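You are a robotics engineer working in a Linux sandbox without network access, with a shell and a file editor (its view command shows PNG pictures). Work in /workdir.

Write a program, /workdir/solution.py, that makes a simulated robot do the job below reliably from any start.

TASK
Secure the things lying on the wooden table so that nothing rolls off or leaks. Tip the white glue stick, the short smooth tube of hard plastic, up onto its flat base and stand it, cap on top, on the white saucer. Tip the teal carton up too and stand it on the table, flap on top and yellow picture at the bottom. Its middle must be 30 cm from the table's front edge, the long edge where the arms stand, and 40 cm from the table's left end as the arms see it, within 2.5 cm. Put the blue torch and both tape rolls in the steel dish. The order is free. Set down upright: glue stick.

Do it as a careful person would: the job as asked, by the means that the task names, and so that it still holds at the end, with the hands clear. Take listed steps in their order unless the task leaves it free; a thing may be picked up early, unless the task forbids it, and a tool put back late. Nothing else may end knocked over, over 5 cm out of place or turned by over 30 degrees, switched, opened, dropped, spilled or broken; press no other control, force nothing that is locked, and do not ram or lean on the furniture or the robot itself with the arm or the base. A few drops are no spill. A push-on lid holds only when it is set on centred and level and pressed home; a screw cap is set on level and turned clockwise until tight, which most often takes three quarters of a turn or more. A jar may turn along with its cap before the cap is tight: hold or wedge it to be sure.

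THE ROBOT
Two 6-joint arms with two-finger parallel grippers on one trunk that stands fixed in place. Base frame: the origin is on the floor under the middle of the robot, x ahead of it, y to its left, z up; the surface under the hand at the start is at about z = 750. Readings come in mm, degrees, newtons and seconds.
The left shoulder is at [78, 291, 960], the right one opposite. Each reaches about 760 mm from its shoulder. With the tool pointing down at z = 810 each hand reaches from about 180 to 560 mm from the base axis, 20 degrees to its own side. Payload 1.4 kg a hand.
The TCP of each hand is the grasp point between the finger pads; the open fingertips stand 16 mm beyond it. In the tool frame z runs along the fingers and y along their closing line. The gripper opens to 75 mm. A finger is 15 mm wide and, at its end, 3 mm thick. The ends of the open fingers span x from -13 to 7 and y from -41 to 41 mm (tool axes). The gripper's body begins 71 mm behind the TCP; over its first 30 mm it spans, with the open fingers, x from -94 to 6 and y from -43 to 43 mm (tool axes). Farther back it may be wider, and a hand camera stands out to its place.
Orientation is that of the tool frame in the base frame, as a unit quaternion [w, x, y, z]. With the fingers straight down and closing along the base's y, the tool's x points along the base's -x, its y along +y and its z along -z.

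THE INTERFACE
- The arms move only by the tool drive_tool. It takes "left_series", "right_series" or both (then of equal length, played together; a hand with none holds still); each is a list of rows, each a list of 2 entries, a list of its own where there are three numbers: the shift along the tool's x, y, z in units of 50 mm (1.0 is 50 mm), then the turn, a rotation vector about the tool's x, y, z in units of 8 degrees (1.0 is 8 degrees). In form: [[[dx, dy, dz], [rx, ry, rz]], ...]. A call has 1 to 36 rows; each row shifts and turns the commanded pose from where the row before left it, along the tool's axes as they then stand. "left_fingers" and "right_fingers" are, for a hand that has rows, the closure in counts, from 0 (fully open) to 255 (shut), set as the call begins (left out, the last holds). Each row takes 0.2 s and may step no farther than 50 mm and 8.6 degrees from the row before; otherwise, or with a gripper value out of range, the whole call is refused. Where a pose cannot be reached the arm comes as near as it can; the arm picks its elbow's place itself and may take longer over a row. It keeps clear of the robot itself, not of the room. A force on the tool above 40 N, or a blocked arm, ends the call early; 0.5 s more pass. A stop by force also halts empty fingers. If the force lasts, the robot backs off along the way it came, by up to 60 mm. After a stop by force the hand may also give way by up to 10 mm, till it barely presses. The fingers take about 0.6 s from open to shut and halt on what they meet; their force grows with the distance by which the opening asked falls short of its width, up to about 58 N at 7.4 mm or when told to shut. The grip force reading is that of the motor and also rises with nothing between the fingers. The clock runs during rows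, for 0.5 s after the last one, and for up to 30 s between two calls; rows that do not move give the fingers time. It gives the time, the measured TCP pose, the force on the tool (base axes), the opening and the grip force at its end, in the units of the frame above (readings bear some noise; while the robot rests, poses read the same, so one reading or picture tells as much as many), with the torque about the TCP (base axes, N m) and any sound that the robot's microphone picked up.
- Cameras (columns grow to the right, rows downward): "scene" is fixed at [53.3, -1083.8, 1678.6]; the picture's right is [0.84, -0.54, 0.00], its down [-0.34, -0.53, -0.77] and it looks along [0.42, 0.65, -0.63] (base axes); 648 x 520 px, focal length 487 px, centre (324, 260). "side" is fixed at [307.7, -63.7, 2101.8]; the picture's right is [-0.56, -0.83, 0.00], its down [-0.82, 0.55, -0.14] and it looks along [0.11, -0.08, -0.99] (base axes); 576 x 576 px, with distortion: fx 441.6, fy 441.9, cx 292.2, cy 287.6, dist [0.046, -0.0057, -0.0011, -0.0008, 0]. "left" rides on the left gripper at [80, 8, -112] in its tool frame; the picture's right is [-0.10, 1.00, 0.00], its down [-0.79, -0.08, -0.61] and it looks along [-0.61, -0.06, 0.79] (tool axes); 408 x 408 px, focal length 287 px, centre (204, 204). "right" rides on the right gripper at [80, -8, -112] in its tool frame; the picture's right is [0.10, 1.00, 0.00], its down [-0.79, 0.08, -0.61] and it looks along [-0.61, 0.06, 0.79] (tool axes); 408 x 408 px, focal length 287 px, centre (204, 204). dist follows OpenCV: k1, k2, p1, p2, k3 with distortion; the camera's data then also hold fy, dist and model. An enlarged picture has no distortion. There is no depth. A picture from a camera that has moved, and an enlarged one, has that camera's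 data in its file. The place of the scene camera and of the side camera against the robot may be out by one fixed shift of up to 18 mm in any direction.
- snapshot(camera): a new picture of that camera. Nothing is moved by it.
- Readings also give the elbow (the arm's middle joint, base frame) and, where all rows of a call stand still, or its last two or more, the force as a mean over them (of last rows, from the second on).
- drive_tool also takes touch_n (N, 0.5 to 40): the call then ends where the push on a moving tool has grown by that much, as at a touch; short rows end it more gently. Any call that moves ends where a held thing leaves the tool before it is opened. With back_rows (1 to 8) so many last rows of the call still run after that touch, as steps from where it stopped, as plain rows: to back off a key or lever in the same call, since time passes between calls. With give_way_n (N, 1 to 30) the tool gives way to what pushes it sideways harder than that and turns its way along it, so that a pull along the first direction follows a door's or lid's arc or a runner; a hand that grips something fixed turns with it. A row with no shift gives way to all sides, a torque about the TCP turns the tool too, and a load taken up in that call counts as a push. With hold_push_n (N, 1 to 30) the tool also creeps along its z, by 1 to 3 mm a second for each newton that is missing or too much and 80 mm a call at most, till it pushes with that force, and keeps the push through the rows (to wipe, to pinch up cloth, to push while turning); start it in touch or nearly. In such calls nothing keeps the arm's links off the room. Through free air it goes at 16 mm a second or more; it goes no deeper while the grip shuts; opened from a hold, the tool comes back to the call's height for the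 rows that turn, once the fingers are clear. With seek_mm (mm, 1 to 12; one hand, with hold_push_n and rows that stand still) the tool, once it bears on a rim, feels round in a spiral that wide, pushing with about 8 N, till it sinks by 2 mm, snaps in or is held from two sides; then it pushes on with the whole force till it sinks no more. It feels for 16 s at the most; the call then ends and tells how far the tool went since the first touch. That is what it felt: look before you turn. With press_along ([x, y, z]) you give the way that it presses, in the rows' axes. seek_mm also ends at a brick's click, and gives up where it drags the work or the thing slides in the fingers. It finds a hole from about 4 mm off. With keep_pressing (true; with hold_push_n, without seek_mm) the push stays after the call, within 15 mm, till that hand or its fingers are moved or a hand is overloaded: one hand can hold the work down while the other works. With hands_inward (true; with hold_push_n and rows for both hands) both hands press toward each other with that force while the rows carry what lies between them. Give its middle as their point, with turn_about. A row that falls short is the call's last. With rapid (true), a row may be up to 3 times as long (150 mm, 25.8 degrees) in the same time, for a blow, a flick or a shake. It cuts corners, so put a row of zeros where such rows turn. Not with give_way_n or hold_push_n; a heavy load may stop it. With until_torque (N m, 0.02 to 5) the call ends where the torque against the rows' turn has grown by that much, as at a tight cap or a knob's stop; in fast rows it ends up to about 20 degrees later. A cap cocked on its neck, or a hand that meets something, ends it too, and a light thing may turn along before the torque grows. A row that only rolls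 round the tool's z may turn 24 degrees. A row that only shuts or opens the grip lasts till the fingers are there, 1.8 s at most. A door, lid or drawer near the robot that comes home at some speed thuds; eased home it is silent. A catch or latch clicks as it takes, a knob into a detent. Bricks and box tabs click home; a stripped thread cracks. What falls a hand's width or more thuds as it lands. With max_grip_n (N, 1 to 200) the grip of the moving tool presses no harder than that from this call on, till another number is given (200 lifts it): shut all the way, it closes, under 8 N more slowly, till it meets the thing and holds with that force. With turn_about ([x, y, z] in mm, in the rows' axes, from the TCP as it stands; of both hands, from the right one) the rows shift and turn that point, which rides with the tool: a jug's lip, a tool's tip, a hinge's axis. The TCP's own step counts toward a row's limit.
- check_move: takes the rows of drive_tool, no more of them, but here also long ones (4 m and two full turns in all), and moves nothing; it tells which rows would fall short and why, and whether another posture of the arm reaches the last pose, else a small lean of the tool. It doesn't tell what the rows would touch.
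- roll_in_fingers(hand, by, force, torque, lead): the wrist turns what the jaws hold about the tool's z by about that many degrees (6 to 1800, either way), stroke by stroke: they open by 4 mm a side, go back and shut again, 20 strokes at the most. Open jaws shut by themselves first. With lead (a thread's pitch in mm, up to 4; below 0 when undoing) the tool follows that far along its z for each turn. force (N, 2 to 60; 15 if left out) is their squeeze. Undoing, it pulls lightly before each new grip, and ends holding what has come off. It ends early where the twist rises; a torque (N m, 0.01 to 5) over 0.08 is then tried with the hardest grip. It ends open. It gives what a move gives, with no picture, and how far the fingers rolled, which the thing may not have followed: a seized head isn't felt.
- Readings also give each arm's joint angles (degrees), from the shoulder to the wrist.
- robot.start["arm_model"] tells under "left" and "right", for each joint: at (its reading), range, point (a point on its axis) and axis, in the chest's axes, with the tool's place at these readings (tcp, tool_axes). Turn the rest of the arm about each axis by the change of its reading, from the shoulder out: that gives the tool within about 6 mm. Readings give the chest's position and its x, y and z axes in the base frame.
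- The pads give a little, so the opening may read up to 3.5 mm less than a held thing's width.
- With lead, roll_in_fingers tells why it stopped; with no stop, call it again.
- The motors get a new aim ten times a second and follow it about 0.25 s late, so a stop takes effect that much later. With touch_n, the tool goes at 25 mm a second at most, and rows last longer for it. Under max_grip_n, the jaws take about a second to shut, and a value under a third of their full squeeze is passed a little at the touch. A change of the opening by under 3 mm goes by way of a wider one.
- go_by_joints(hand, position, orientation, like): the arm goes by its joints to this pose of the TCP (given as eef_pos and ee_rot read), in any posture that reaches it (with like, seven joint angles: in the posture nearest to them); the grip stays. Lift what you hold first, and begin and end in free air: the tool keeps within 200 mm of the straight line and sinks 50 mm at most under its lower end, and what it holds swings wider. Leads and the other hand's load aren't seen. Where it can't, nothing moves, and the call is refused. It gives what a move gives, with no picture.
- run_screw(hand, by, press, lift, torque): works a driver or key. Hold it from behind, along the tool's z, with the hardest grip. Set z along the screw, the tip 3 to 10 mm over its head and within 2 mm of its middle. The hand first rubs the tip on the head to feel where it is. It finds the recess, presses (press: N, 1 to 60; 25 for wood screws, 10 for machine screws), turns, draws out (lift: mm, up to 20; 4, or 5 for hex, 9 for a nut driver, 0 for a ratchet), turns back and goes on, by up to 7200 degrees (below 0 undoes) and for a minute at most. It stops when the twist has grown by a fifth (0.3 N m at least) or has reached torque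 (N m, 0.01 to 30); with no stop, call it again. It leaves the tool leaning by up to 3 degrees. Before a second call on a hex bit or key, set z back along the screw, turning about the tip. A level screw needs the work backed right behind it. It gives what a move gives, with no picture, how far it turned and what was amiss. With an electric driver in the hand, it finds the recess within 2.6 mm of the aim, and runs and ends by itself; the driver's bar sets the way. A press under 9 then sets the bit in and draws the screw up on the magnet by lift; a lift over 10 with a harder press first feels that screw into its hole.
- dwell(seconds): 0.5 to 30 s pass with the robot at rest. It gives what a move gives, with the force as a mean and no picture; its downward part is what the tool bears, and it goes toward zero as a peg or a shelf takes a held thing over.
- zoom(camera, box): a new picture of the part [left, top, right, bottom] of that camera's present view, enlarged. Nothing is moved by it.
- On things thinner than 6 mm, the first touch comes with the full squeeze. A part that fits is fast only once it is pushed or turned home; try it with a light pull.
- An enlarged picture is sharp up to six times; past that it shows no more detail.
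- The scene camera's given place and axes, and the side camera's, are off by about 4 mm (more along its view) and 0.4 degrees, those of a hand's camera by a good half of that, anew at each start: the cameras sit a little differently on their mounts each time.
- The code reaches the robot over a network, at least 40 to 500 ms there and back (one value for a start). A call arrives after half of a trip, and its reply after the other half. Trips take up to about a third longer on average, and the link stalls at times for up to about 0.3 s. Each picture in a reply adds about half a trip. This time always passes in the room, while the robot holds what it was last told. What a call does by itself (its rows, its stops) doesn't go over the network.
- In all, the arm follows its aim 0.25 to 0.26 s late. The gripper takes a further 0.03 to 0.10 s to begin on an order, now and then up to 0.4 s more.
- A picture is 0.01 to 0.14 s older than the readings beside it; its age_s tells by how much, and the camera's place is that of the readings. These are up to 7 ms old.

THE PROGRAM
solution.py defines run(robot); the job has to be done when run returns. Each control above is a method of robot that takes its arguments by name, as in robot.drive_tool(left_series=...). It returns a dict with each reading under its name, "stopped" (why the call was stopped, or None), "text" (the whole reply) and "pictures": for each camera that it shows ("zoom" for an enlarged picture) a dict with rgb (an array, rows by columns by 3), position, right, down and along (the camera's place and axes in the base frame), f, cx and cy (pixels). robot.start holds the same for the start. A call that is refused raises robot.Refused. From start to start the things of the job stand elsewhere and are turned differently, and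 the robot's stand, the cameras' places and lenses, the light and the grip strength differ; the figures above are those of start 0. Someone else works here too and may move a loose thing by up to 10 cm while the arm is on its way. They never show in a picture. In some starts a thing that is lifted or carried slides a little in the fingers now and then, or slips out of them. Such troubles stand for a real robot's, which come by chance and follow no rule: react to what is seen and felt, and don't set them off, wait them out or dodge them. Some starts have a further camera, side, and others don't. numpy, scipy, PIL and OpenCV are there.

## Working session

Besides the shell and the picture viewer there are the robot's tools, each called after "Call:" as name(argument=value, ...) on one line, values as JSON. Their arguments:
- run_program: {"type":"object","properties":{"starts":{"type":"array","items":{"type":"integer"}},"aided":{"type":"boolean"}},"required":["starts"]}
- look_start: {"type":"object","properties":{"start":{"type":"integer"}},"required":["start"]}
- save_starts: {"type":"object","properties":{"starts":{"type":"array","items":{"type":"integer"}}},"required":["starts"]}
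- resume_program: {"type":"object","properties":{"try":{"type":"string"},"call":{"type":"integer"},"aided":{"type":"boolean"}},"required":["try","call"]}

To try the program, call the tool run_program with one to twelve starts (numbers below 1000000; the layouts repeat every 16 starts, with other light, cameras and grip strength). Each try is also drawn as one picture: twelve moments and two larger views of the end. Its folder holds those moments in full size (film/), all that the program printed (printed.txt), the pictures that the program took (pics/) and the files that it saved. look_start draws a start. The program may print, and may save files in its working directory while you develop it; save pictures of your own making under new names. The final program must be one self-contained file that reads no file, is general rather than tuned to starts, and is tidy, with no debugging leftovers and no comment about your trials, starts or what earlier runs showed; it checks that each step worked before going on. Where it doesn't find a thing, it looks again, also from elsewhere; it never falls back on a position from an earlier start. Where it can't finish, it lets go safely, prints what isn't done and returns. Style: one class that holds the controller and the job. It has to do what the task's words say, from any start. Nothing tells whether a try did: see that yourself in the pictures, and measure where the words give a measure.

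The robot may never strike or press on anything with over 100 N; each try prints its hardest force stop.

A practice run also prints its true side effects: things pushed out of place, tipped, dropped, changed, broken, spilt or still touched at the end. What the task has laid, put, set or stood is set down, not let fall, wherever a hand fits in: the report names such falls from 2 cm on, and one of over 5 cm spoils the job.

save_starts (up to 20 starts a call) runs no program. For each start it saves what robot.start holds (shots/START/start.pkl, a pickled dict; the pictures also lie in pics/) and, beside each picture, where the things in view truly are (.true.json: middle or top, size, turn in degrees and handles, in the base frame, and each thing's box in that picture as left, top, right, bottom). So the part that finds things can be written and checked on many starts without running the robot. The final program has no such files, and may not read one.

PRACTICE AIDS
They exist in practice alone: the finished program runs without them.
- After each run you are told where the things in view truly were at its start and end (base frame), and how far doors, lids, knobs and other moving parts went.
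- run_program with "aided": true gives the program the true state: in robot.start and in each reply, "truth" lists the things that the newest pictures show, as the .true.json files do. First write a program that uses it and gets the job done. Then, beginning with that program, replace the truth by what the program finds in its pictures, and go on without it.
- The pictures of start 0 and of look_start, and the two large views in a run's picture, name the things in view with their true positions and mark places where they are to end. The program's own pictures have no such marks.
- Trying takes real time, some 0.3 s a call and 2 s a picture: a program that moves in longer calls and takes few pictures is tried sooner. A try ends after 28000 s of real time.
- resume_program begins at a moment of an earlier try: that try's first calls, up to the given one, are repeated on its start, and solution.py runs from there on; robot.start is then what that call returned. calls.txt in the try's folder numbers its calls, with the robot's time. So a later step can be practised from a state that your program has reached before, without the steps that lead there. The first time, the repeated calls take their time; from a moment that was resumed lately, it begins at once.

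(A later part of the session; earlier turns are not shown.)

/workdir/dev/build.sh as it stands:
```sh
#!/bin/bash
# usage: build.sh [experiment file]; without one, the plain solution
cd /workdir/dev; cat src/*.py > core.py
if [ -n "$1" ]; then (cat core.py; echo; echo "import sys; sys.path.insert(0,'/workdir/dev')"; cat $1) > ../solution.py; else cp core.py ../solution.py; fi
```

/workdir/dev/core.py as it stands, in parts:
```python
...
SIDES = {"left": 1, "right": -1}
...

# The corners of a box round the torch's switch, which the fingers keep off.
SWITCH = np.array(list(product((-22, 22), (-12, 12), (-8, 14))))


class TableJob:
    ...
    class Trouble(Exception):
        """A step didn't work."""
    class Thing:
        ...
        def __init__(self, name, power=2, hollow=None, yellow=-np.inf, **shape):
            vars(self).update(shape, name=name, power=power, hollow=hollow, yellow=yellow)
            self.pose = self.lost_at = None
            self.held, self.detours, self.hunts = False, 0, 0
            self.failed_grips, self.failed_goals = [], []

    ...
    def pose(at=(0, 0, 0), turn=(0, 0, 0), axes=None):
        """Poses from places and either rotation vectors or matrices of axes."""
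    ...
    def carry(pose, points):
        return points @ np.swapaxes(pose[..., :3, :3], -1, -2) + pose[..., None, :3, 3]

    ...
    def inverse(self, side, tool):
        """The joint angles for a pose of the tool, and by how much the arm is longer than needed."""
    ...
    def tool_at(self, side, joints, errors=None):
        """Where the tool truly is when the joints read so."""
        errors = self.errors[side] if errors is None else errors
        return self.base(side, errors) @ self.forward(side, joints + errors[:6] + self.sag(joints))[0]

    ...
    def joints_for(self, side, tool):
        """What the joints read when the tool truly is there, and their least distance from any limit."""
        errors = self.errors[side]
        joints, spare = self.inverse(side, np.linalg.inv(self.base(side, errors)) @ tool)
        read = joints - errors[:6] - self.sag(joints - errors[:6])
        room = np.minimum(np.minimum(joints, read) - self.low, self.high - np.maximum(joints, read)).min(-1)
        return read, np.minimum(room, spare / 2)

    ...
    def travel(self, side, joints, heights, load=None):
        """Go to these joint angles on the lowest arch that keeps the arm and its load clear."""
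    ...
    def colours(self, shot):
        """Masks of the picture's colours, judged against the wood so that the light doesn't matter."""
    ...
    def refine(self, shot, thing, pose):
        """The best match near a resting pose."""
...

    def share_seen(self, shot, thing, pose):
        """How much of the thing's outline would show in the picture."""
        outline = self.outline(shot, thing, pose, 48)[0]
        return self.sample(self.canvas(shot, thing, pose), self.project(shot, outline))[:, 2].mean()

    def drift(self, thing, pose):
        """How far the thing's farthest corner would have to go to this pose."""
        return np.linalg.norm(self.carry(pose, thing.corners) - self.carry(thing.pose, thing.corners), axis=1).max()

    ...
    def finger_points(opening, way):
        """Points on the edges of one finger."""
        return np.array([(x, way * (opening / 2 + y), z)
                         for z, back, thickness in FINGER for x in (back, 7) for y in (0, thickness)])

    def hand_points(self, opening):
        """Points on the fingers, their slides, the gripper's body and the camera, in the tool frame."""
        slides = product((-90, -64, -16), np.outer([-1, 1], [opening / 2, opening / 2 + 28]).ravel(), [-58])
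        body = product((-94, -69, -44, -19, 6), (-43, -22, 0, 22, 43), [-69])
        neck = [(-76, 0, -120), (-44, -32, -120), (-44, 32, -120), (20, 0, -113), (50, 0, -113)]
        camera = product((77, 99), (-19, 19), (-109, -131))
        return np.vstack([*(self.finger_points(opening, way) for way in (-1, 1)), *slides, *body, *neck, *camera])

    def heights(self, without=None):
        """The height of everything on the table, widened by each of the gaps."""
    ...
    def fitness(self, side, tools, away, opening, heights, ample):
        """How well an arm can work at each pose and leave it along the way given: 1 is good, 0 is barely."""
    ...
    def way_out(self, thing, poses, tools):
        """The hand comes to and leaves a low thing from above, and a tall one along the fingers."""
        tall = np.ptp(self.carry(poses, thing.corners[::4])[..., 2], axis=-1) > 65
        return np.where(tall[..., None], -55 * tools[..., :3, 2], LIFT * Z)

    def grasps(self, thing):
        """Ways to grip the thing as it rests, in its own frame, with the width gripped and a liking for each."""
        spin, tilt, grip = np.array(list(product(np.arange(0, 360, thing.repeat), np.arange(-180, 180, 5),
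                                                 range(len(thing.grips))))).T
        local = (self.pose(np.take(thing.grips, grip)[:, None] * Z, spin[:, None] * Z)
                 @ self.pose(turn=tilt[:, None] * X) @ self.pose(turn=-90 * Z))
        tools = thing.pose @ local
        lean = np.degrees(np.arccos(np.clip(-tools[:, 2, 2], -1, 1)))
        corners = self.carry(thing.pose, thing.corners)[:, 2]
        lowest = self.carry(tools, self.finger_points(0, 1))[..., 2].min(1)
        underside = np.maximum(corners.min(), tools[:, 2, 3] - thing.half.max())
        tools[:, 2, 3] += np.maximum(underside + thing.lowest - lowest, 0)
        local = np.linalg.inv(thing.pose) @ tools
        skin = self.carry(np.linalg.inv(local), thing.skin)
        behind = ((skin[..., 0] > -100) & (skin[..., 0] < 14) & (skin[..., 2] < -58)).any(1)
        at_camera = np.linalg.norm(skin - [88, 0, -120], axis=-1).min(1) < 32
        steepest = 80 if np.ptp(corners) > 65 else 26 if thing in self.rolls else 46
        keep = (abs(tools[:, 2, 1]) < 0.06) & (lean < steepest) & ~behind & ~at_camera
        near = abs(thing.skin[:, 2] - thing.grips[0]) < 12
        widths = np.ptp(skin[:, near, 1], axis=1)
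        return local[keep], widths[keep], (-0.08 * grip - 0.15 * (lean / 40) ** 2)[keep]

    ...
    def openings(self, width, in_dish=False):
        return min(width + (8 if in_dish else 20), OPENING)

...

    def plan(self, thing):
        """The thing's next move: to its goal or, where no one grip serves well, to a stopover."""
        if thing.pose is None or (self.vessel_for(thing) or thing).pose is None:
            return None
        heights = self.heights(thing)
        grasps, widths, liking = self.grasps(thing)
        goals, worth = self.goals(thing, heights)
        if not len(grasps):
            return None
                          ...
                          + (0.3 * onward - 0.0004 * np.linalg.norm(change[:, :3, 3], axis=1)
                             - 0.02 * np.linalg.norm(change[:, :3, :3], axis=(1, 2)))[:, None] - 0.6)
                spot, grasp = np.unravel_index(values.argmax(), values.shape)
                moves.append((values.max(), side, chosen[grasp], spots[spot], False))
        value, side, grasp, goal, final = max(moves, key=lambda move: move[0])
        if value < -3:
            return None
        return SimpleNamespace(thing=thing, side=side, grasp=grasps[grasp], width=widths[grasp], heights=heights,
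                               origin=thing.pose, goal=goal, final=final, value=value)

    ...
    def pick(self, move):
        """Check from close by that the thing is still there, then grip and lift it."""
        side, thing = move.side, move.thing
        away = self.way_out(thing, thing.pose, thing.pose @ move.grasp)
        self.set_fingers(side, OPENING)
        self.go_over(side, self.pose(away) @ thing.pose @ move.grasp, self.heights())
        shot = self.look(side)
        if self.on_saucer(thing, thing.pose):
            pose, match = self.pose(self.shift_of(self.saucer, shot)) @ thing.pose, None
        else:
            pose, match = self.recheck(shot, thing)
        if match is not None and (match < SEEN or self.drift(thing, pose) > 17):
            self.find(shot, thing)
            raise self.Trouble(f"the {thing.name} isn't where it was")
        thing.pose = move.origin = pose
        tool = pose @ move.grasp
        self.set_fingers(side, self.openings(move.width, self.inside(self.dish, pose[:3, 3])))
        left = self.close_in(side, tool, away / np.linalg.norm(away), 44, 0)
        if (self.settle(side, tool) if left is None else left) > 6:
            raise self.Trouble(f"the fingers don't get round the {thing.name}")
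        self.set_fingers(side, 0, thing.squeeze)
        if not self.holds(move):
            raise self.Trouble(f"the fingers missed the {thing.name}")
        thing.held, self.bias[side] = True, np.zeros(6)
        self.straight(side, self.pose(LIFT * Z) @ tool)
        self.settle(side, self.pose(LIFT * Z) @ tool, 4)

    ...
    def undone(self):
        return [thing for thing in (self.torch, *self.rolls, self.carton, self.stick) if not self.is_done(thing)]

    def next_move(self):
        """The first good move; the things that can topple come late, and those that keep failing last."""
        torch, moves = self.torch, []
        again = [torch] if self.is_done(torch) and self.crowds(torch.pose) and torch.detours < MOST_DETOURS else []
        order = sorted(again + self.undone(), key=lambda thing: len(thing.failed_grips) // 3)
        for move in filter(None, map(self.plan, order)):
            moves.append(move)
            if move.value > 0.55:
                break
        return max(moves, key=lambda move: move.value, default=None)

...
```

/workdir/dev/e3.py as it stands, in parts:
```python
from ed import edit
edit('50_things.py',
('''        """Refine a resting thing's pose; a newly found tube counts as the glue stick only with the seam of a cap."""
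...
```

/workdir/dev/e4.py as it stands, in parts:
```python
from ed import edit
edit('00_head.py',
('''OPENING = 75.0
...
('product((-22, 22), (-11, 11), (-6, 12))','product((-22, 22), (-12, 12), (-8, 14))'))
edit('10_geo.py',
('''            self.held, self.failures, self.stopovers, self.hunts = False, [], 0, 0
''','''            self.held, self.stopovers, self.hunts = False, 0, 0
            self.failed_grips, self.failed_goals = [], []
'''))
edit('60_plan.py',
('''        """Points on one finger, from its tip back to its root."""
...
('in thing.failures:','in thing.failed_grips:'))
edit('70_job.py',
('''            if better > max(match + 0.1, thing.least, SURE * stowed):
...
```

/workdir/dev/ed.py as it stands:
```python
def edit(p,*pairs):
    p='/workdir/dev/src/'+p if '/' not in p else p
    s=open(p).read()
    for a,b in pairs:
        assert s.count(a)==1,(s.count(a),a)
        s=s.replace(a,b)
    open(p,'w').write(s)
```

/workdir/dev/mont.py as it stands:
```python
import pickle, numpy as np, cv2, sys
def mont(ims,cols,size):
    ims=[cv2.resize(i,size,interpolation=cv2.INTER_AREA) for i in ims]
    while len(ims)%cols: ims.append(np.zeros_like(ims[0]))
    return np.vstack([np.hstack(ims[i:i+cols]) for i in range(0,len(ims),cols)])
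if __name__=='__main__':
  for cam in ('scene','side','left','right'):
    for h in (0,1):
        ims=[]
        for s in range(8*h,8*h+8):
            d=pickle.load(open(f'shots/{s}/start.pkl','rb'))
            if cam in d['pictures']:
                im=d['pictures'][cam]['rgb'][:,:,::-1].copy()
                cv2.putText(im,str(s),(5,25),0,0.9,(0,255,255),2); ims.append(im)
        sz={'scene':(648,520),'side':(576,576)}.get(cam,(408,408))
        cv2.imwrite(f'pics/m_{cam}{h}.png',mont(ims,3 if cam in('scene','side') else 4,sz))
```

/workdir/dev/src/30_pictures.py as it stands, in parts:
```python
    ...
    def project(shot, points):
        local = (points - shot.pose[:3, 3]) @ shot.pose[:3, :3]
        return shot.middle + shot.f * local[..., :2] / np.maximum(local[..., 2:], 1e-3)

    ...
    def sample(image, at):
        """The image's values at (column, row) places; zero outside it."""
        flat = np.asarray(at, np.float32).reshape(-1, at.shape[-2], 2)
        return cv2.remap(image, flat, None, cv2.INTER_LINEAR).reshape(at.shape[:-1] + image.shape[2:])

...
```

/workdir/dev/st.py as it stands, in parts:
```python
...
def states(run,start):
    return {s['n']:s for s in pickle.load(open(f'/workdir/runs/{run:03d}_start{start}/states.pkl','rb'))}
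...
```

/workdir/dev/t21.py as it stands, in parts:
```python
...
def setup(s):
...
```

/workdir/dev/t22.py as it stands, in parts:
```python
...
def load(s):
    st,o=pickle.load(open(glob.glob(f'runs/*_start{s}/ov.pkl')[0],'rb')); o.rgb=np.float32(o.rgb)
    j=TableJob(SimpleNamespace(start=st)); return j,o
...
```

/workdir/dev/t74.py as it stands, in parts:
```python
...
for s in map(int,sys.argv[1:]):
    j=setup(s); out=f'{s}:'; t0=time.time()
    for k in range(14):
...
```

View /workdir/pics/t.png

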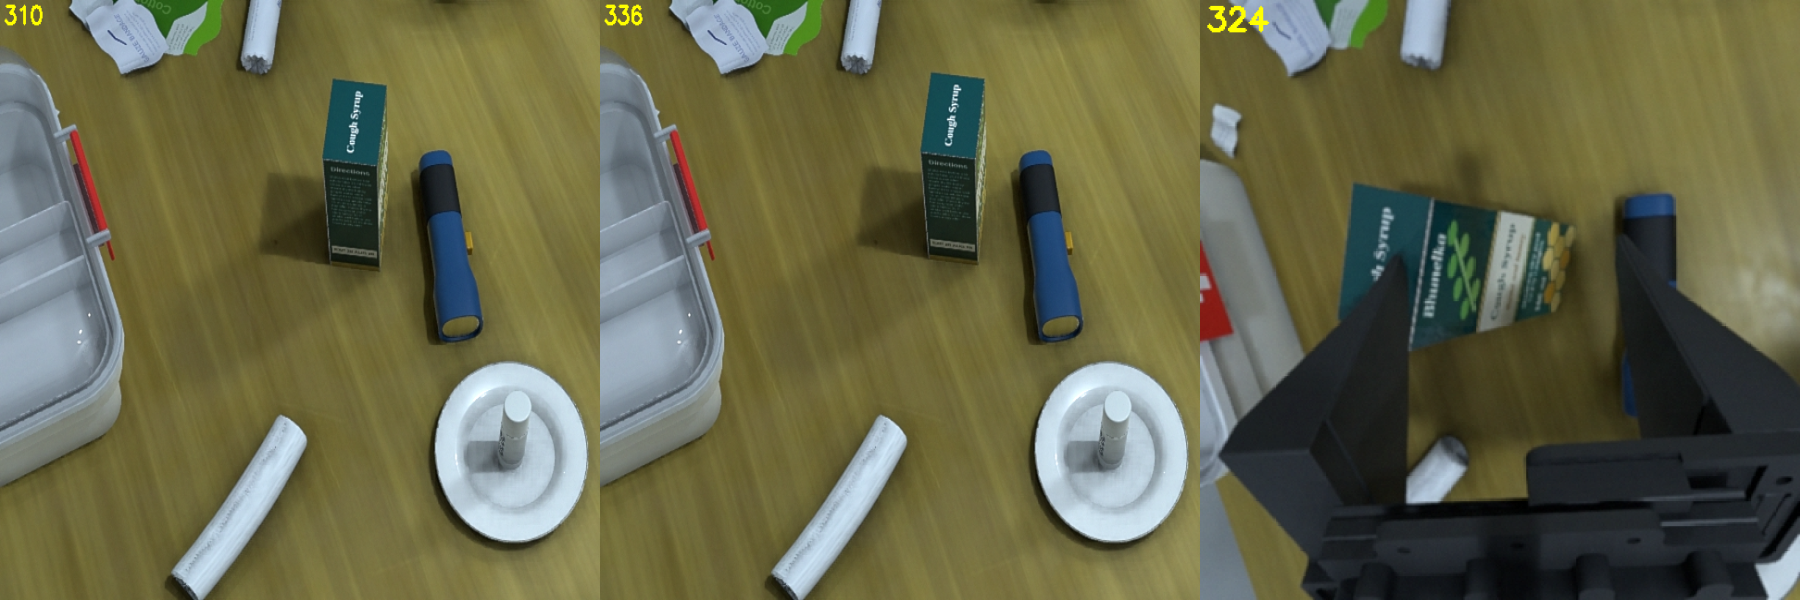

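```bash
cd /workdir; cat dev/src/30_pictures.py; cat > dev/t82.py <<'E'
import sys; sys.path.insert(0,'dev')
from t21 import *
import glob
j=setup(13); j.dish.pose=None
top=np.array(list(product([-17], range(-5, 6), range(-1, 8))))
ims=[]
for f in sorted(glob.glob('runs/*/states.pkl')):
    if int(f.split('/')[1][:3])<15: continue
    try: S=pickle.load(open(f,'rb'))
    except Exception as e: continue
    out=[]
    for s in S:
        if s['tag']=='torch' and s['shot'].camera in SIDES and s['poses'][3] is not None:
            sh=s['shot']; sh.rgb=np.float32(sh.rgb); j.wood=dict(s['wood'])
            for t,p in zip(j.things,s['poses']): t.pose=p
            if np.linalg.norm((s['tool'][sh.camera]-j.torch.pose)[:3,3])>75: continue
            p,m=j.refine(sh,j.torch,j.torch.pose)
            if m<.5 or j.drift(j.torch,p)>17: continue
            uv=j.project(sh,j.carry(p,top)); v=j.sample(j.colours(sh)['unwood'],uv).mean(); out.append(round(float(v),2))
            if v>.55:
                im=np.uint8(np.clip(sh.rgb[...,::-1]*1.5,0,255)).copy(); cv2.polylines(im,[cv2.convexHull(np.int32(uv))],True,(0,0,255),1)
                cv2.putText(im,f.split('/')[1]+' %.2f'%v,(4,16),0,.55,(0,255,255),2); ims.append(im)
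    print(f.split('/')[1],out,end='; ')
from mont import mont
print(len(ims))
if ims: cv2.imwrite('pics/t.png',mont(ims[:20],5,(360,360)))
E
python3 dev/t82.py
```

```text
    # ---------------------------------------------------------------- pictures

    def picture(self, camera, box=None):
        """An enlarged picture of a camera, with the camera's corrected pose."""
        height, width = self.robot.start["pictures"][camera]["rgb"].shape[:2]
        box = np.clip([0, 0, width, height] if box is None else box, 0, [width, height] * 2)
        data = self.ask(self.robot.zoom, camera=camera, box=[int(edge) for edge in box])["pictures"]["zoom"]
        shot = self.view(camera, data)
        shot.rgb = data["rgb"].astype(np.float32)
        return shot

    def view(self, camera, data=None):
        """A camera's lens and present pose, without a picture."""
        data = self.robot.start["pictures"][camera] if data is None else data
        shot = SimpleNamespace(camera=camera, size=np.array(data["rgb"].shape[1::-1]), f=data["f"],
                               middle=np.array([data["cx"], data["cy"]]) - 0.5)
        if camera in SIDES:
            shot.joints = self.joints(camera)
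        else:
            shot.stated = self.camera_pose(data["position"], data["right"], data["along"])
        self.place_camera(shot)
        return shot

    def place_camera(self, shot):
        if shot.camera in SIDES:
            shot.pose = self.tool_at(shot.camera, shot.joints) @ self.mount(shot.camera)
        else:
            shot.pose = self.nudge(shot.stated, self.camera_error * (shot.camera == "scene"))

    @staticmethod
    def project(shot, points):
        local = (points - shot.pose[:3, 3]) @ shot.pose[:3, :3]
        return shot.middle + shot.f * local[..., :2] / np.maximum(local[..., 2:], 1e-3)

    @staticmethod
    def hit(camera, rays, height=TABLE):
        """Where rays, given in a camera's axes, meet a level plane."""
        rays = rays @ np.swapaxes(camera[..., :3, :3], -1, -2)
        origin = camera[..., None, :3, 3]
        return origin + rays * (height - origin[..., 2:]) / rays[..., 2:]

    @staticmethod
    def sample(image, at):
        """The image's values at (column, row) places; zero outside it."""
        flat = np.asarray(at, np.float32).reshape(-1, at.shape[-2], 2)
        return cv2.remap(image, flat, None, cv2.INTER_LINEAR).reshape(at.shape[:-1] + image.shape[2:])

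    @staticmethod
    def from_above(shot, image, corner, shape, pitch=1.0, height=TABLE):
        """An image of the shot redrawn on a level plane, with rows along x and columns along y."""
        lens = np.array([[shot.f, 0, shot.middle[0]], [0, shot.f, shot.middle[1]], [0, 0, 1]])
        warp = lens @ shot.pose[:3, :3].T @ np.c_[pitch * Y, pitch * X, np.r_[corner, height] - shot.pose[:3, 3]]
        out = cv2.warpPerspective(image, warp, shape[::-1], flags=cv2.INTER_LINEAR | cv2.WARP_INVERSE_MAP)
        out[warp[2, 0] * np.arange(shape[1]) + warp[2, 1] * np.arange(shape[0])[:, None] + warp[2, 2] <= 0] = 0
        return out

    @staticmethod
    def blur(image, mask, sigma):
        """A blur that takes in the masked pixels only."""
        return cv2.GaussianBlur(image * mask, (0, 0), sigma) / (cv2.GaussianBlur(mask, (0, 0), sigma) + 1e-6)

    @staticmethod
    def is_wood(rgb):
        red, green, blue = cv2.split(cv2.GaussianBlur(rgb, (0, 0), 1))
        return (blue < 0.76 * green) & (red > 0.82 * green) & (red < 1.45 * green) & (green > 10)

    def survey(self, camera="scene"):
        """Enlarged pictures of the working part of the table, joined into one of even brightness."""
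        whole = self.view(camera)
        grid = np.stack(np.meshgrid(np.linspace(170, 730, 15), np.linspace(-480, 450, 24), [TABLE]), -1).reshape(-1, 3)
        spots = self.project(whole, grid)
        low, high = np.clip([spots.min(0), spots.max(0)], 0, whole.size).astype(int)
        scale = np.clip(1.25 * np.linalg.norm(whole.pose[:3, 3] - [450, 0, TABLE]) / whole.f, 2, 4)
        tile = (whole.size / scale).astype(int)
        counts = np.maximum(np.ceil((high - low - 8) / (tile - 8)), 1).astype(int)
        joined = SimpleNamespace(**vars(whole))
        joined.f, joined.middle = whole.f * scale, (whole.middle - low) * scale
        joined.size = ((high - low) * scale).astype(int)
        total, weight = np.zeros((*joined.size[::-1], 3), np.float32), np.zeros(joined.size[::-1], np.float32)
        for top in np.linspace(low[1], max(high[1] - tile[1], 0), counts[1]):
            for left in np.linspace(low[0], max(high[0] - tile[0], 0), counts[0]):
                if not np.all((spots > [left, top]) & (spots < tile + [left, top]), axis=1).any():
                    continue
                shot = self.picture(camera, [left, top, left + tile[0], top + tile[1]])
                ratio = joined.f / shot.f
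                warp = np.c_[ratio * np.eye(2), joined.middle - ratio * shot.middle]
                fade = np.minimum.outer(*[np.minimum(np.arange(n), np.arange(n)[::-1]) for n in shot.size[::-1]])
                fade = cv2.warpAffine(np.clip(fade - 1, 0, 20).astype(np.float32), warp, tuple(joined.size))
                rgb = cv2.warpAffine(shot.rgb, warp, tuple(joined.size), flags=cv2.INTER_CUBIC)
                shared = (fade > 0) & (weight > 0)
                if shared.sum() > 200:
                    rgb *= (total[shared] / weight[shared, None]).sum() / rgb[shared].sum()
                total += rgb * fade[..., None]
                weight += fade
        joined.rgb = np.maximum(total, 0) / np.maximum(weight, 1e-6)[..., None]
        return joined

015_start3 []; 015_start4 []; 015_start6 []; 015_start7 []; 015_start8 []; 015_start9 []; 016_start1 []; 016_start10 []; 016_start13 []; 016_start15 []; 016_start2 []; 016_start4 []; 018_start104 [0.1, 0.03]; 019_start104 [0.07, 0.04, 0.28, 0.09]; 019_start106 [0.1, 0.23]; 019_start107 [0.06, 0.01]; 019_start108 [0.09]; 019_start109 [0.09]; 019_start110 [0.07]; 020_start112 [0.03]; 020_start113 [0.12]; 020_start114 []; 020_start115 [0.04]; 020_start116 [0.01]; 020_start117 [0.1]; 020_start118 [0.82, 0.74]; 021_start111 [0.06, 0.07, 0.1, 0.09]; 021_start119 [0.09, 0.09]; 021_start120 [0.06, 0.09]; 021_start121 [0.07, 0.09]; 021_start122 [0.02, 0.17]; 021_start123 [0.16, 0.06]; 025_start533333 [0.09, 0.07]; 025_start83342 [0.07]; 028_start128 [0.08, 0.09]; 028_start131 [1.0]; 028_start132 [0.02, 0.09]; 028_start141 [0.04, 0.09, 0.09]; 029_start130 [0.07]; 029_start134 [0.04, 0.05]; 029_start137 [0.09, 0.09]; 029_start139 [0.04, 0.05]; 030_start142 [0.02]; 030_start147 [0.07, 0.16]; 030_start149 [0.03, 0.09]; 030_start151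 [0.09, 0.09, 0.11]; 030_start156 [0.07, 0.18, 0.06]; 030_start83342 [0.07]; 3
```

View /workdir/pics/t.png

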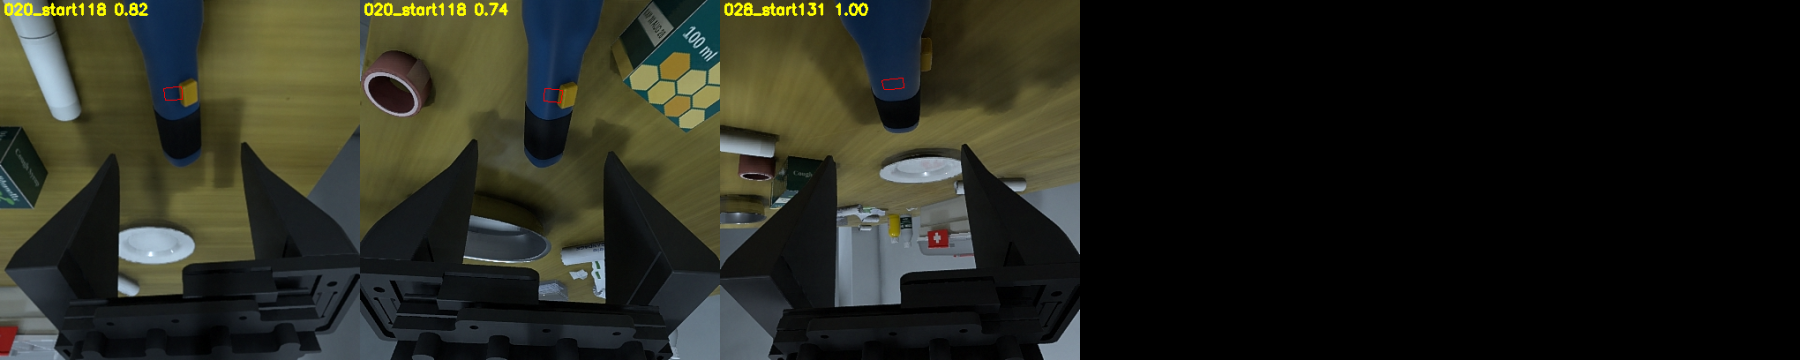

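```bash
cd /workdir/dev; cp core.py core33_keep.py; cat > /tmp/e1.py <<'E'
from ed import edit
edit('00_head.py',
 ("""# The corners of a box round the torch's switch, which the fingers keep off.
SWITCH = np.array(list(product((-22, 22), (-12, 12), (-8, 14))))
""","""# The corners of a box round the torch's switch, which the fingers keep off, and where it shows if it is on top.
SWITCH = np.array(list(product((-22, 22), (-12, 12), (-8, 14))))
SWITCH_TOP = np.array(list(product([-17], range(-5, 6), range(-1, 8))))
"""),
 ("self.held, self.detours, self.hunts = False, 0, 0","self.held, self.rolled, self.detours, self.hunts = False, False, 0, 0"))
edit('50_things.py',
 ("""    def share_seen(self""",'''    def is_rolled(self, shot):
        """Whether the torch has rolled so that its switch, yellow like the wood, is no longer on top."""
        top = self.project(shot, self.carry(self.torch.pose, SWITCH_TOP))
        return self.sample(self.colours(shot)["unwood"], top).mean() > 0.55

    def share_seen(self'''))
edit('60_plan.py',
 ("""    def grasps(self, thing):""",'''    def on_switch(self, thing, grasps):
        """With which of these grasps a finger may come to bear on the switch of a torch that has rolled."""
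        finger = self.carry(grasps, self.finger_points(30, 1))
        near = (np.linalg.norm(finger[..., :2], axis=-1) < 26) & (finger[..., 2] > SWITCH[:, 2].min())
        return thing.rolled & near.any(-1)

    def grasps(self, thing):'''),
 ("""(lean < steepest) & ~behind & ~at_camera""","""(lean < steepest) & ~(behind | at_camera | self.on_switch(thing, local))"""),
 ("""    def plan(self, thing):""",'''    def hems_in(self, thing, goal):
        """Whether the thing would stand in the way of picking up another one."""
        return goal[2, 2] > 0.98 and thing.length > 65 and any(
            np.linalg.norm((other.pose - goal)[:2, 3]) < 150
            for other in self.undone() if other is not thing and other.pose is not None)

    def plan(self, thing):'''),
 ("goal=goal, final=final, value=value)","goal=goal, final=final, value=value - self.hems_in(thing, goal))"))
edit('70_job.py',
 ("""        thing.pose = move.origin = pose
""","""        thing.pose = move.origin = pose
        thing.rolled = thing is self.torch and self.is_rolled(shot)
        if self.on_switch(thing, move.grasp):
            raise self.Trouble("the torch's switch is in the fingers' way")
"""),
 ("len(thing.failed_grips) // 3","len(thing.failed_grips) // 4"))
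E
python3 /tmp/e1.py 2>&1 || (PYTHONPATH=. python3 /tmp/e1.py); ./build.sh; cd ..; sed -e 's/j=setup(s); out/j=setup(s); j.torch.rolled=True; out/' dev/t74.py > dev/t83.py; (python3 dev/t83.py 0 1 2 3 4 5 6 7 > /tmp/a.txt &  python3 dev/t83.py 8 9 10 11 12 13 14 15 > /tmp/b.txt; wait); cat /tmp/a.txt /tmp/b.txt
```

```text
Traceback (most recent call last):
  File "/tmp/e1.py", line 1, in <module>
    from ed import edit
ModuleNotFoundError: No module named 'ed'
0: tor:r1.17/43 tap:r1.24/25 tap:r1.22/25 car:r0.92/0> car:r1.40/20 glu:r1.00/25[97. 85. 97.] [] 11s
1: tor:l1.21/38 tap:l0.88/0> tap:r1.24/25 tap:r0.85/5> tap:r1.20/15 car:r1.28/5 glu:l0.90/0>[212. 192. 133.] glu:l1.36/30[204. 145. 141.] [] 25s
2: tor:r1.21/38 tap:r1.32/15 tap:r1.32/15 car:r1.28/5 glu:l0.91/0>[188. 166. 107.] glu:r1.36/30[154. 156. 177.] [] 10s
3: tor:l1.21/38 tap:r1.14/25 tap:r1.19/25 car:l1.22/25 glu:l1.29/40[276. 275. 242.] [] 6s
4: tor:l1.32/17 tap:r1.18/15 tap:r1.30/15 car:l1.07/45 glu:r1.02/25[96. 77. 91.] [] 6s
5: tor:l0.85/42 tap:r1.30/15 tap:r0.85/10 car:r0.92/0> car:r1.40/20 glu:r1.00/25[113.  98. 107.] [] 9s
6: tor:l0.77/13> tor:r1.43/13 tap:r1.30/15 tap:r1.20/15 car:l1.22/25 glu:l1.29/40[318. 291. 242.] [] 7s
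7: tor:l0.65/37> tor:r1.44/7 tap:r1.29/20 tap:r1.29/20 car:r0.86/25> car:l1.40/20 glu:l1.11/40[277. 272. 247.] [] 9s
8: tor:l0.88/2> tor:r1.31/2 tap:r1.17/20 tap:r1.29/20 car:r1.28/5 glu:l0.91/0>[188. 166. 107.] glu:r1.36/30[146. 126. 137.] [] 13s
9: tor:l0.79/2> tor:r1.43/13 tap:r1.30/15 tap:r1.29/20 car:l1.22/25 glu:l1.29/40[283. 282. 242.] [] 7s
10: tor:l0.86/2> tor:r1.28/27 tap:r0.98/10 tap:r0.71/0> tap:r1.09/15 car:r1.28/5 glu:l0.90/0>[212. 192. 133.] glu:l1.36/30[237. 238. 194.] [] 20s
11: tap:r1.41/15 tap:r1.44/0 car:l1.22/25 glu:l1.29/40[340. 292. 243.] tor:l-0.12/2>[233. 213. 161.] tor:r0.38/27[237. 217. 209.] [] 14s
12: tor:r1.18/37 tap:r1.30/15 tap:r0.62/10 car:r0.92/0> car:r1.40/20 glu:r1.00/25[96. 69. 80.] [] 13s
13: tor:l1.05/37 tap:r1.32/15 tap:r1.08/15 car:l1.15/45 glu:r1.02/25[112.  82.  93.] [] 6s
14: tor:l1.18/32 tap:r1.30/15 tap:r0.95/25 car:l1.22/25 glu:l1.08/40[276. 275. 242.] [] 6s
15: tor:l0.77/3> tor:r1.30/22 tap:r1.30/15 tap:r1.30/15 car:l1.15/45 glu:r1.02/25[93. 68. 82.] [] 7sTraceback (most recent call last):
  File "/tmp/e1.py", line 2, in <module>
    edit('00_head.py',
    ~~~~^^^^^^^^^^^^^^
     ("""# The corners of a box round the torch's switch, which the fingers keep off.
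     ^^^^^^^^^^^^^^^^^^^^^^^^^^^^^^^^^^^^^^^^^^^^^^^^^^^^^^^^^^^^^^^^^^^^^^^^^^^^^^^^
    ...<4 lines>...
    """),
    ^^^^^
     ("self.held, self.detours, self.hunts = False, 0, 0","self.held, self.rolled, self.detours, self.hunts = False, False, 0, 0"))
     ^^^^^^^^^^^^^^^^^^^^^^^^^^^^^^^^^^^^^^^^^^^^^^^^^^^^^^^^^^^^^^^^^^^^^^^^^^^^^^^^^^^^^^^^^^^^^^^^^^^^^^^^^^^^^^^^^^^^^^^^^^^^^^
  File "/workdir/dev/ed.py", line 5, in edit
    assert s.count(a)==1,(s.count(a),a)
           ^^^^^^^^^^^^^
AssertionError: (0, 'self.held, self.detours, self.hunts = False, 0, 0')
```

```bash
cd /workdir/dev; cat ed.py; grep -n "self.hunts = \|SWITCH_TOP" src/*.py; cat /tmp/a.txt /tmp/b.txt > /tmp/base33.txt
```

```text
def edit(p,*pairs):
    p='/workdir/dev/src/'+p if '/' not in p else p
    s=open(p).read()
    for a,b in pairs:
        assert s.count(a)==1,(s.count(a),a)
        s=s.replace(a,b)
    open(p,'w').write(s)
src/10_geo.py:14:            self.held, self.detours, self.hunts = False, 0, 0
```

```bash
cd /workdir/dev; python3 - <<'E'
s=open('/tmp/e1.py').read()
s=s.replace('''"""),
 ("self.held, self.detours''','''"""))
edit('10_geo.py',
 ("self.held, self.detours''')
open('/tmp/e1.py','w').write(s)
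E
PYTHONPATH=. python3 /tmp/e1.py && ./build.sh; cd ..;  (python3 dev/t83.py 0 1 2 3 4 5 6 7 > /tmp/a.txt &  python3 dev/t83.py 8 9 10 11 12 13 14 15 > /tmp/b.txt; wait); cat /tmp/a.txt /tmp/b.txt
```

```text
0: tor:l0.75/2> tor:r1.20/28 tap:r1.30/20 tap:r1.07/20 car:r0.92/0> car:r1.40/20 glu:r1.00/25[97. 85. 97.] [] 11s
1: tor:l0.84/2> tor:r1.26/28 tap:r1.32/15 tap:r0.89/5> tap:r1.31/10 car:r1.28/5 glu:l0.90/0>[212. 192. 133.] glu:l1.36/30[204. 145. 141.] [] 19s
2: tor:l0.88/2> tor:r1.29/28 tap:r1.32/15 tap:r1.32/15 car:r1.28/5 glu:l0.91/0>[188. 166. 107.] glu:r1.36/30[154. 156. 177.] [] 12s
3: tor:l0.67/2> tor:l1.06/32 tap:r1.15/20 tap:r0.90/25 car:l1.22/25 glu:l1.29/40[276. 275. 242.] [] 7s
4: tor:l1.03/32 tap:r1.20/15 tap:r1.06/15 car:l1.07/45 glu:r1.02/25[96. 77. 91.] [] 6s
5: tor:l0.67/32> tor:r1.14/32 tap:r1.30/15 tap:r0.89/25 car:r0.92/0> car:r1.40/20 glu:r1.00/25[113.  98. 107.] [] 10s
6: tor:l0.77/13> tor:r1.43/13 tap:r1.30/15 tap:r1.20/15 car:l1.22/25 glu:l1.29/40[318. 291. 242.] [] 6s
7: tap:r1.44/0 tor:l0.65/32> tor:r1.08/42 tap:r1.08/20 car:r0.86/25> car:l1.40/20 glu:l1.11/40[277. 272. 247.] [] 8s
8: tor:l0.88/2> tor:r1.31/2 tap:r1.17/20 tap:r1.29/20 car:r1.28/5 glu:l0.91/0>[188. 166. 107.] glu:r1.36/30[146. 126. 137.] [] 12s
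9: tor:l0.77/12> tor:r1.43/13 tap:r1.30/15 tap:r1.29/20 car:l1.22/25 glu:l1.29/40[283. 282. 242.] [] 7s
10: tor:l0.84/2> tor:r1.29/28 tap:r0.98/10 tap:r0.89/0> tap:r1.30/15 car:r1.28/5 glu:l0.90/0>[212. 192. 133.] glu:l1.36/30[237. 238. 194.] [] 20s
11: tap:r1.41/15 tap:r1.44/0 car:l1.22/25 glu:l1.29/40[340. 292. 243.] tor:l-0.26/32>[254. 215. 162.] tor:r0.25/18[196. 167. 152.] [] 10s
12: tor:l0.64/32> tor:r1.04/32 tap:r1.30/15 tap:r0.69/10 car:r0.92/0> car:r1.40/20 glu:r1.00/25[96. 69. 80.] [] 14s
13: tor:l0.67/32 tap:r1.21/25 tap:r1.26/20 car:l1.15/45 glu:r1.02/25[112.  82.  93.] [] 6s
14: tor:l1.06/32 tap:r1.30/15 tap:r0.95/25 car:l1.22/25 glu:l1.08/40[276. 275. 242.] [] 5s
15: tor:l0.74/18> tor:r1.43/13 tap:r1.14/25 tap:r1.13/20 car:l1.15/45 glu:r1.02/25[93. 68. 82.] [] 7s
```

```bash
cd /workdir; cat > dev/t84.py <<'E'
import sys; sys.path.insert(0,'dev')
from t21 import *
np.set_printoptions(precision=2,suppress=True,linewidth=200)
j=setup(11)
for t in j.things: print(t.name,t.pose[:3,3],t.pose[:3,2])
t=j.torch; H=j.heights(t); g,w,l=j.grasps(t); tools=t.pose@g
for side in SIDES:
    f=j.fitness(side,tools[None],j.way_out(t,t.pose[None,None],tools[None]),j.openings(w.max()),H,8)[0]
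    jt,room=j.joints_for(side,tools); jt2,room2=j.joints_for(side,j.pose(52*Z)@tools)
    for k in np.argsort(-f)[:6]: print(side,round(f[k],2),tools[k,:3,2],tools[k,:3,0],g[k,2,3].round(),jt[k],room[k].round(1),jt2[k],room2[k].round(1),j.room(side,jt[k:k+1],j.hand_points(50),H),j.room(side,jt2[k:k+1],j.hand_points(50),H))
print(j.low,j.high)
m=j.plan(t); print(m.value,m.final,m.goal[:3,3])
E
python3 dev/t84.py; grep -h "torch" runs/*_start{107,123,139,11,27}/printed.txt; cat runs/032_start700011/printed.txt
```

```text
dish [ 435. -192.  750.] [0. 0. 1.]
saucer [632. 248. 750.] [0. 0. 1.]
carton [450.  51. 771.] [0. 1. 0.]
torch [434. 290. 767.] [0.93 0.37 0.03]
glue stick [358.75 168.   760.  ] [-1.  0.  0.]
tape roll [385.   80.  762.5] [0. 0. 1.]
tape roll [349.  -44.  762.5] [0. 0. 1.]
left 1.2 [ 0.62  0.25 -0.74] [-0.69 -0.28 -0.67] -19.0 [  9.35  22.24 142.47 -22.58 110.33  24.47] 32.5 [  9.31  10.83 139.59  -8.3  110.32  24.44] 35.4 [14.] [14.]
left 1.2 [ 0.62  0.25 -0.74] [-0.69 -0.28 -0.67] -26.0 [ 10.09  21.42 143.86 -22.92 110.78  25.11] 31.1 [ 10.05   9.73 140.92  -8.31 110.76  25.08] 34.1 [14.] [14.]
left 1.2 [ 0.56  0.23 -0.8 ] [-0.74 -0.3  -0.6 ] -19.0 [  7.98  22.27 138.1  -13.76 107.47  24.82] 36.9 [  7.95  12.05 134.85  -0.3  107.46  24.8 ] 40.1 [14.] [14.]
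left 1.2 [ 0.56  0.23 -0.8 ] [-0.74 -0.3  -0.6 ] -26.0 [  8.66  21.38 139.54 -14.13 107.83  25.43] 35.5 [  8.64  10.93 136.24  -0.37 107.82  25.41] 38.8 [14.] [14.]
left 1.2 [ 0.49  0.2  -0.85] [-0.79 -0.32 -0.53] -19.0 [  6.68  23.12 133.46  -5.5  104.71  24.95] 41.5 [  6.65  13.9  129.95   7.23 104.7   24.93] 45.1 [14.] [14.]
left 1.2 [ 0.49  0.2  -0.85] [-0.79 -0.32 -0.53] -26.0 [  7.31  22.19 134.96  -5.92 105.    25.52] 40.0 [  7.28  12.77 131.39   7.06 104.99  25.5 ] 43.6 [14.] [14.]
right -3.33 [ 0.42  0.17 -0.89] [0.83 0.33 0.45] -26.0 [  65.72   88.47   13.76   56.97  107.45 -139.21] -21.2 [  65.63   83.03   13.76   62.38  107.42 -139.3 ] -21.3 [8.17] [14.]
right -3.39 [ 0.42  0.17 -0.89] [0.83 0.33 0.45] -19.0 [  65.25   88.49   13.76   56.8   107.29 -139.67] -21.7 [  65.16   83.1    13.76   62.17  107.26 -139.76] -21.8 [8.07] [14.]
right -3.41 [ 0.49  0.2  -0.85] [0.79 0.32 0.53] -26.0 [  66.47   89.78   13.76   51.81  110.99 -139.79] -21.8 [  66.38   84.2    13.76   57.36  110.96 -139.88] -21.9 [1.] [14.]
right -3.48 [ 0.49  0.2  -0.85] [0.79 0.32 0.53] -19.0 [  65.99   89.79   13.76   51.63  110.8  -140.26] -22.3 [  65.9    84.26   13.76   57.12  110.77 -140.35] -22.3 [1.] [14.]
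right -3.49 [ 0.62  0.25 -0.74] [-0.69 -0.28 -0.67] -26.0 [ 63.36  86.84  13.76  44.72 115.56  33.8 ] -19.9 [ 63.27  81.53  13.76  50.   115.51  33.72] -22.5 [13.19] [14.]
right -3.54 [ 0.56  0.23 -0.8 ] [0.74 0.3  0.6 ] -26.0 [  67.17   91.3    13.76   46.33  114.51 -140.7 ] -22.7 [  67.08   85.59   13.76   52.    114.47 -140.79] -22.8 [7.9] [14.]
[-148.  -88.    2.  -88.    2. -118.] [173. 118. 175.  88. 178. 118.]
0.4328579139376648 False [520. -80. 767.]
torch l stop v0.77 lean 2>2 [369. -28. 767.]
torch r goal v1.38 lean 13>13 [ 440. -205.  771.]
torch l stop v0.68 lean 27>27 [526. -75. 767.]
torch r goal v1.32 lean 17>17 [ 451. -200.  771.]
torch l stop v-0.29 lean 2>2 [458. 213. 767.]
torch r goal v0.26 lean 42>42 [ 444. -202.  785.]
torch l stop v0.22 lean 2>2 [435. 217. 767.]
torch r goal v0.68 lean 42>42 [ 450. -199.  786.]
All is done.
```

```bash
cd /workdir; cat > dev/t85.py <<'E'
import sys; sys.path.insert(0,'dev')
from t21 import *
j=setup(13)
np.set_printoptions(precision=1,suppress=True,linewidth=220)
T=pickle.load(open('/tmp/T.pkl','rb'))
j.torch.pose=j.pose([500,36,750],76*Z)@j.torch.rests[0]
for r,dy in zip(j.rolls,(-25,25)): r.pose=j.dish.pose@j.pose([dy,15,4])@r.rests[0]
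j.stick.pose=j.pose(j.saucer.pose[:3,3]+5*Z)@j.stick.rests[1]
j.carton.pose=j.pose([559,-12,750],60*Z)@j.carton.rests[2]
m=j.plan(j.torch); print(m.value)
start=j.inverse('left',T[320])[0]
j.joints=lambda side:start
tool=j.pose(52*Z)@m.origin@m.grasp; tj=j.joints_for('left',tool)[0]; print(tj, j.inverse('left',T[324])[0])
H=j.heights()
def follow(side,path,stride):
    print('room',j.room(side,path,j.hand_points(75),H))
    c=np.vstack([start,path]); sh=np.linspace(len(c)-5,len(c)-1,21); fine=np.stack([np.interp(sh,np.arange(len(c)),col) for col in c.T],1)
    for q in fine: print(q,j.carry(j.tool_at(side,q),np.array([[0,-39,16],[0,39,16.]])).ravel(),j.room(side,q[None],j.hand_points(75),H))
j.follow=follow
j.travel('left',tj,H)
E
python3 dev/t85.py
```

```text
-0.34722809508662067
[20.  59.5 60.5 57.1 61.6 96.8] [19.7 53.2 57.1 51.1 57.9 95. ]
room [ 14.   14.   14.   14.   14.   14.   14.   14.   14.   14.   14.   14.   14.   14.   14.   14.   14.   14.   14.   14.   14.   14.   14.   14.   14.   14.   14.   14.   14.   14.   14.  -44.9]
[19.3 36.1 62.8 55.3 61.8 91.3] [ 542.1   -0.5 1020.   475.    21.6  987. ] [14.]
[19.4 36.8 62.6 55.4 61.8 91.8] [ 543.    -1.1 1014.5  475.3   20.7  982.6] [14.]
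[19.4 37.5 62.4 55.6 61.8 92.2] [ 543.9   -1.8 1008.9  475.6   19.7  978.1] [14.]
[19.5 38.2 62.2 55.7 61.8 92.7] [ 544.7   -2.4 1003.3  475.8   18.8  973.5] [14.]
[19.6 38.9 62.  55.9 61.8 93.2] [545.5  -2.9 997.6 476.   17.9 969. ] [14.]
[19.6 39.6 61.8 56.  61.7 93.6] [546.2  -3.5 992.  476.1  17.  964.5] [14.]
[19.7 40.4 61.7 56.1 61.7 94. ] [546.8  -3.9 985.3 476.2  16.4 958.9] [14.]
[19.7 41.2 61.5 56.3 61.7 94.3] [547.3  -4.3 978.6 476.3  15.8 953.4] [14.]
[19.8 42.  61.4 56.4 61.7 94.7] [547.7  -4.7 971.8 476.2  15.2 947.8] [14.]
[19.8 42.8 61.2 56.5 61.7 95. ] [548.1  -5.  965.1 476.2  14.6 942.3] [14.]
[19.8 43.6 61.1 56.6 61.7 95.4] [548.4  -5.3 958.3 476.   14.1 936.7] [14.]
[19.9 44.5 61.  56.7 61.7 95.6] [548.5  -5.5 949.6 475.7  13.8 929.3] [14.]
[19.9 45.5 60.9 56.7 61.7 95.8] [548.5  -5.6 940.9 475.3  13.6 922. ] [14.]
[19.9 46.5 60.8 56.8 61.6 96. ] [548.4  -5.6 932.1 474.8  13.5 914.6] [14.]
[20.  47.5 60.7 56.9 61.6 96.3] [548.1  -5.6 923.4 474.2  13.4 907.2] [14.]
[20.  48.4 60.6 56.9 61.6 96.5] [547.7  -5.5 914.7 473.4  13.3 899.9] [14.]
[20.  50.6 60.6 57.  61.6 96.5] [545.9  -4.8 893.9 471.2  14.1 882.1] [-1.2]
[20.  52.9 60.6 57.  61.6 96.6] [543.4  -3.8 873.3 468.3  15.2 864.3] [-21.8]
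[20.  55.1 60.5 57.  61.6 96.7] [540.1  -2.5 852.7 464.7  16.5 846.8] [-42.]
[20.  57.3 60.5 57.  61.6 96.8] [536.1  -1.  832.3 460.5  18.  829.3] [-33.2]
[20.  59.5 60.5 57.1 61.6 96.8] [531.4   0.9 812.  455.7  19.7 812. ] [-44.9]
```

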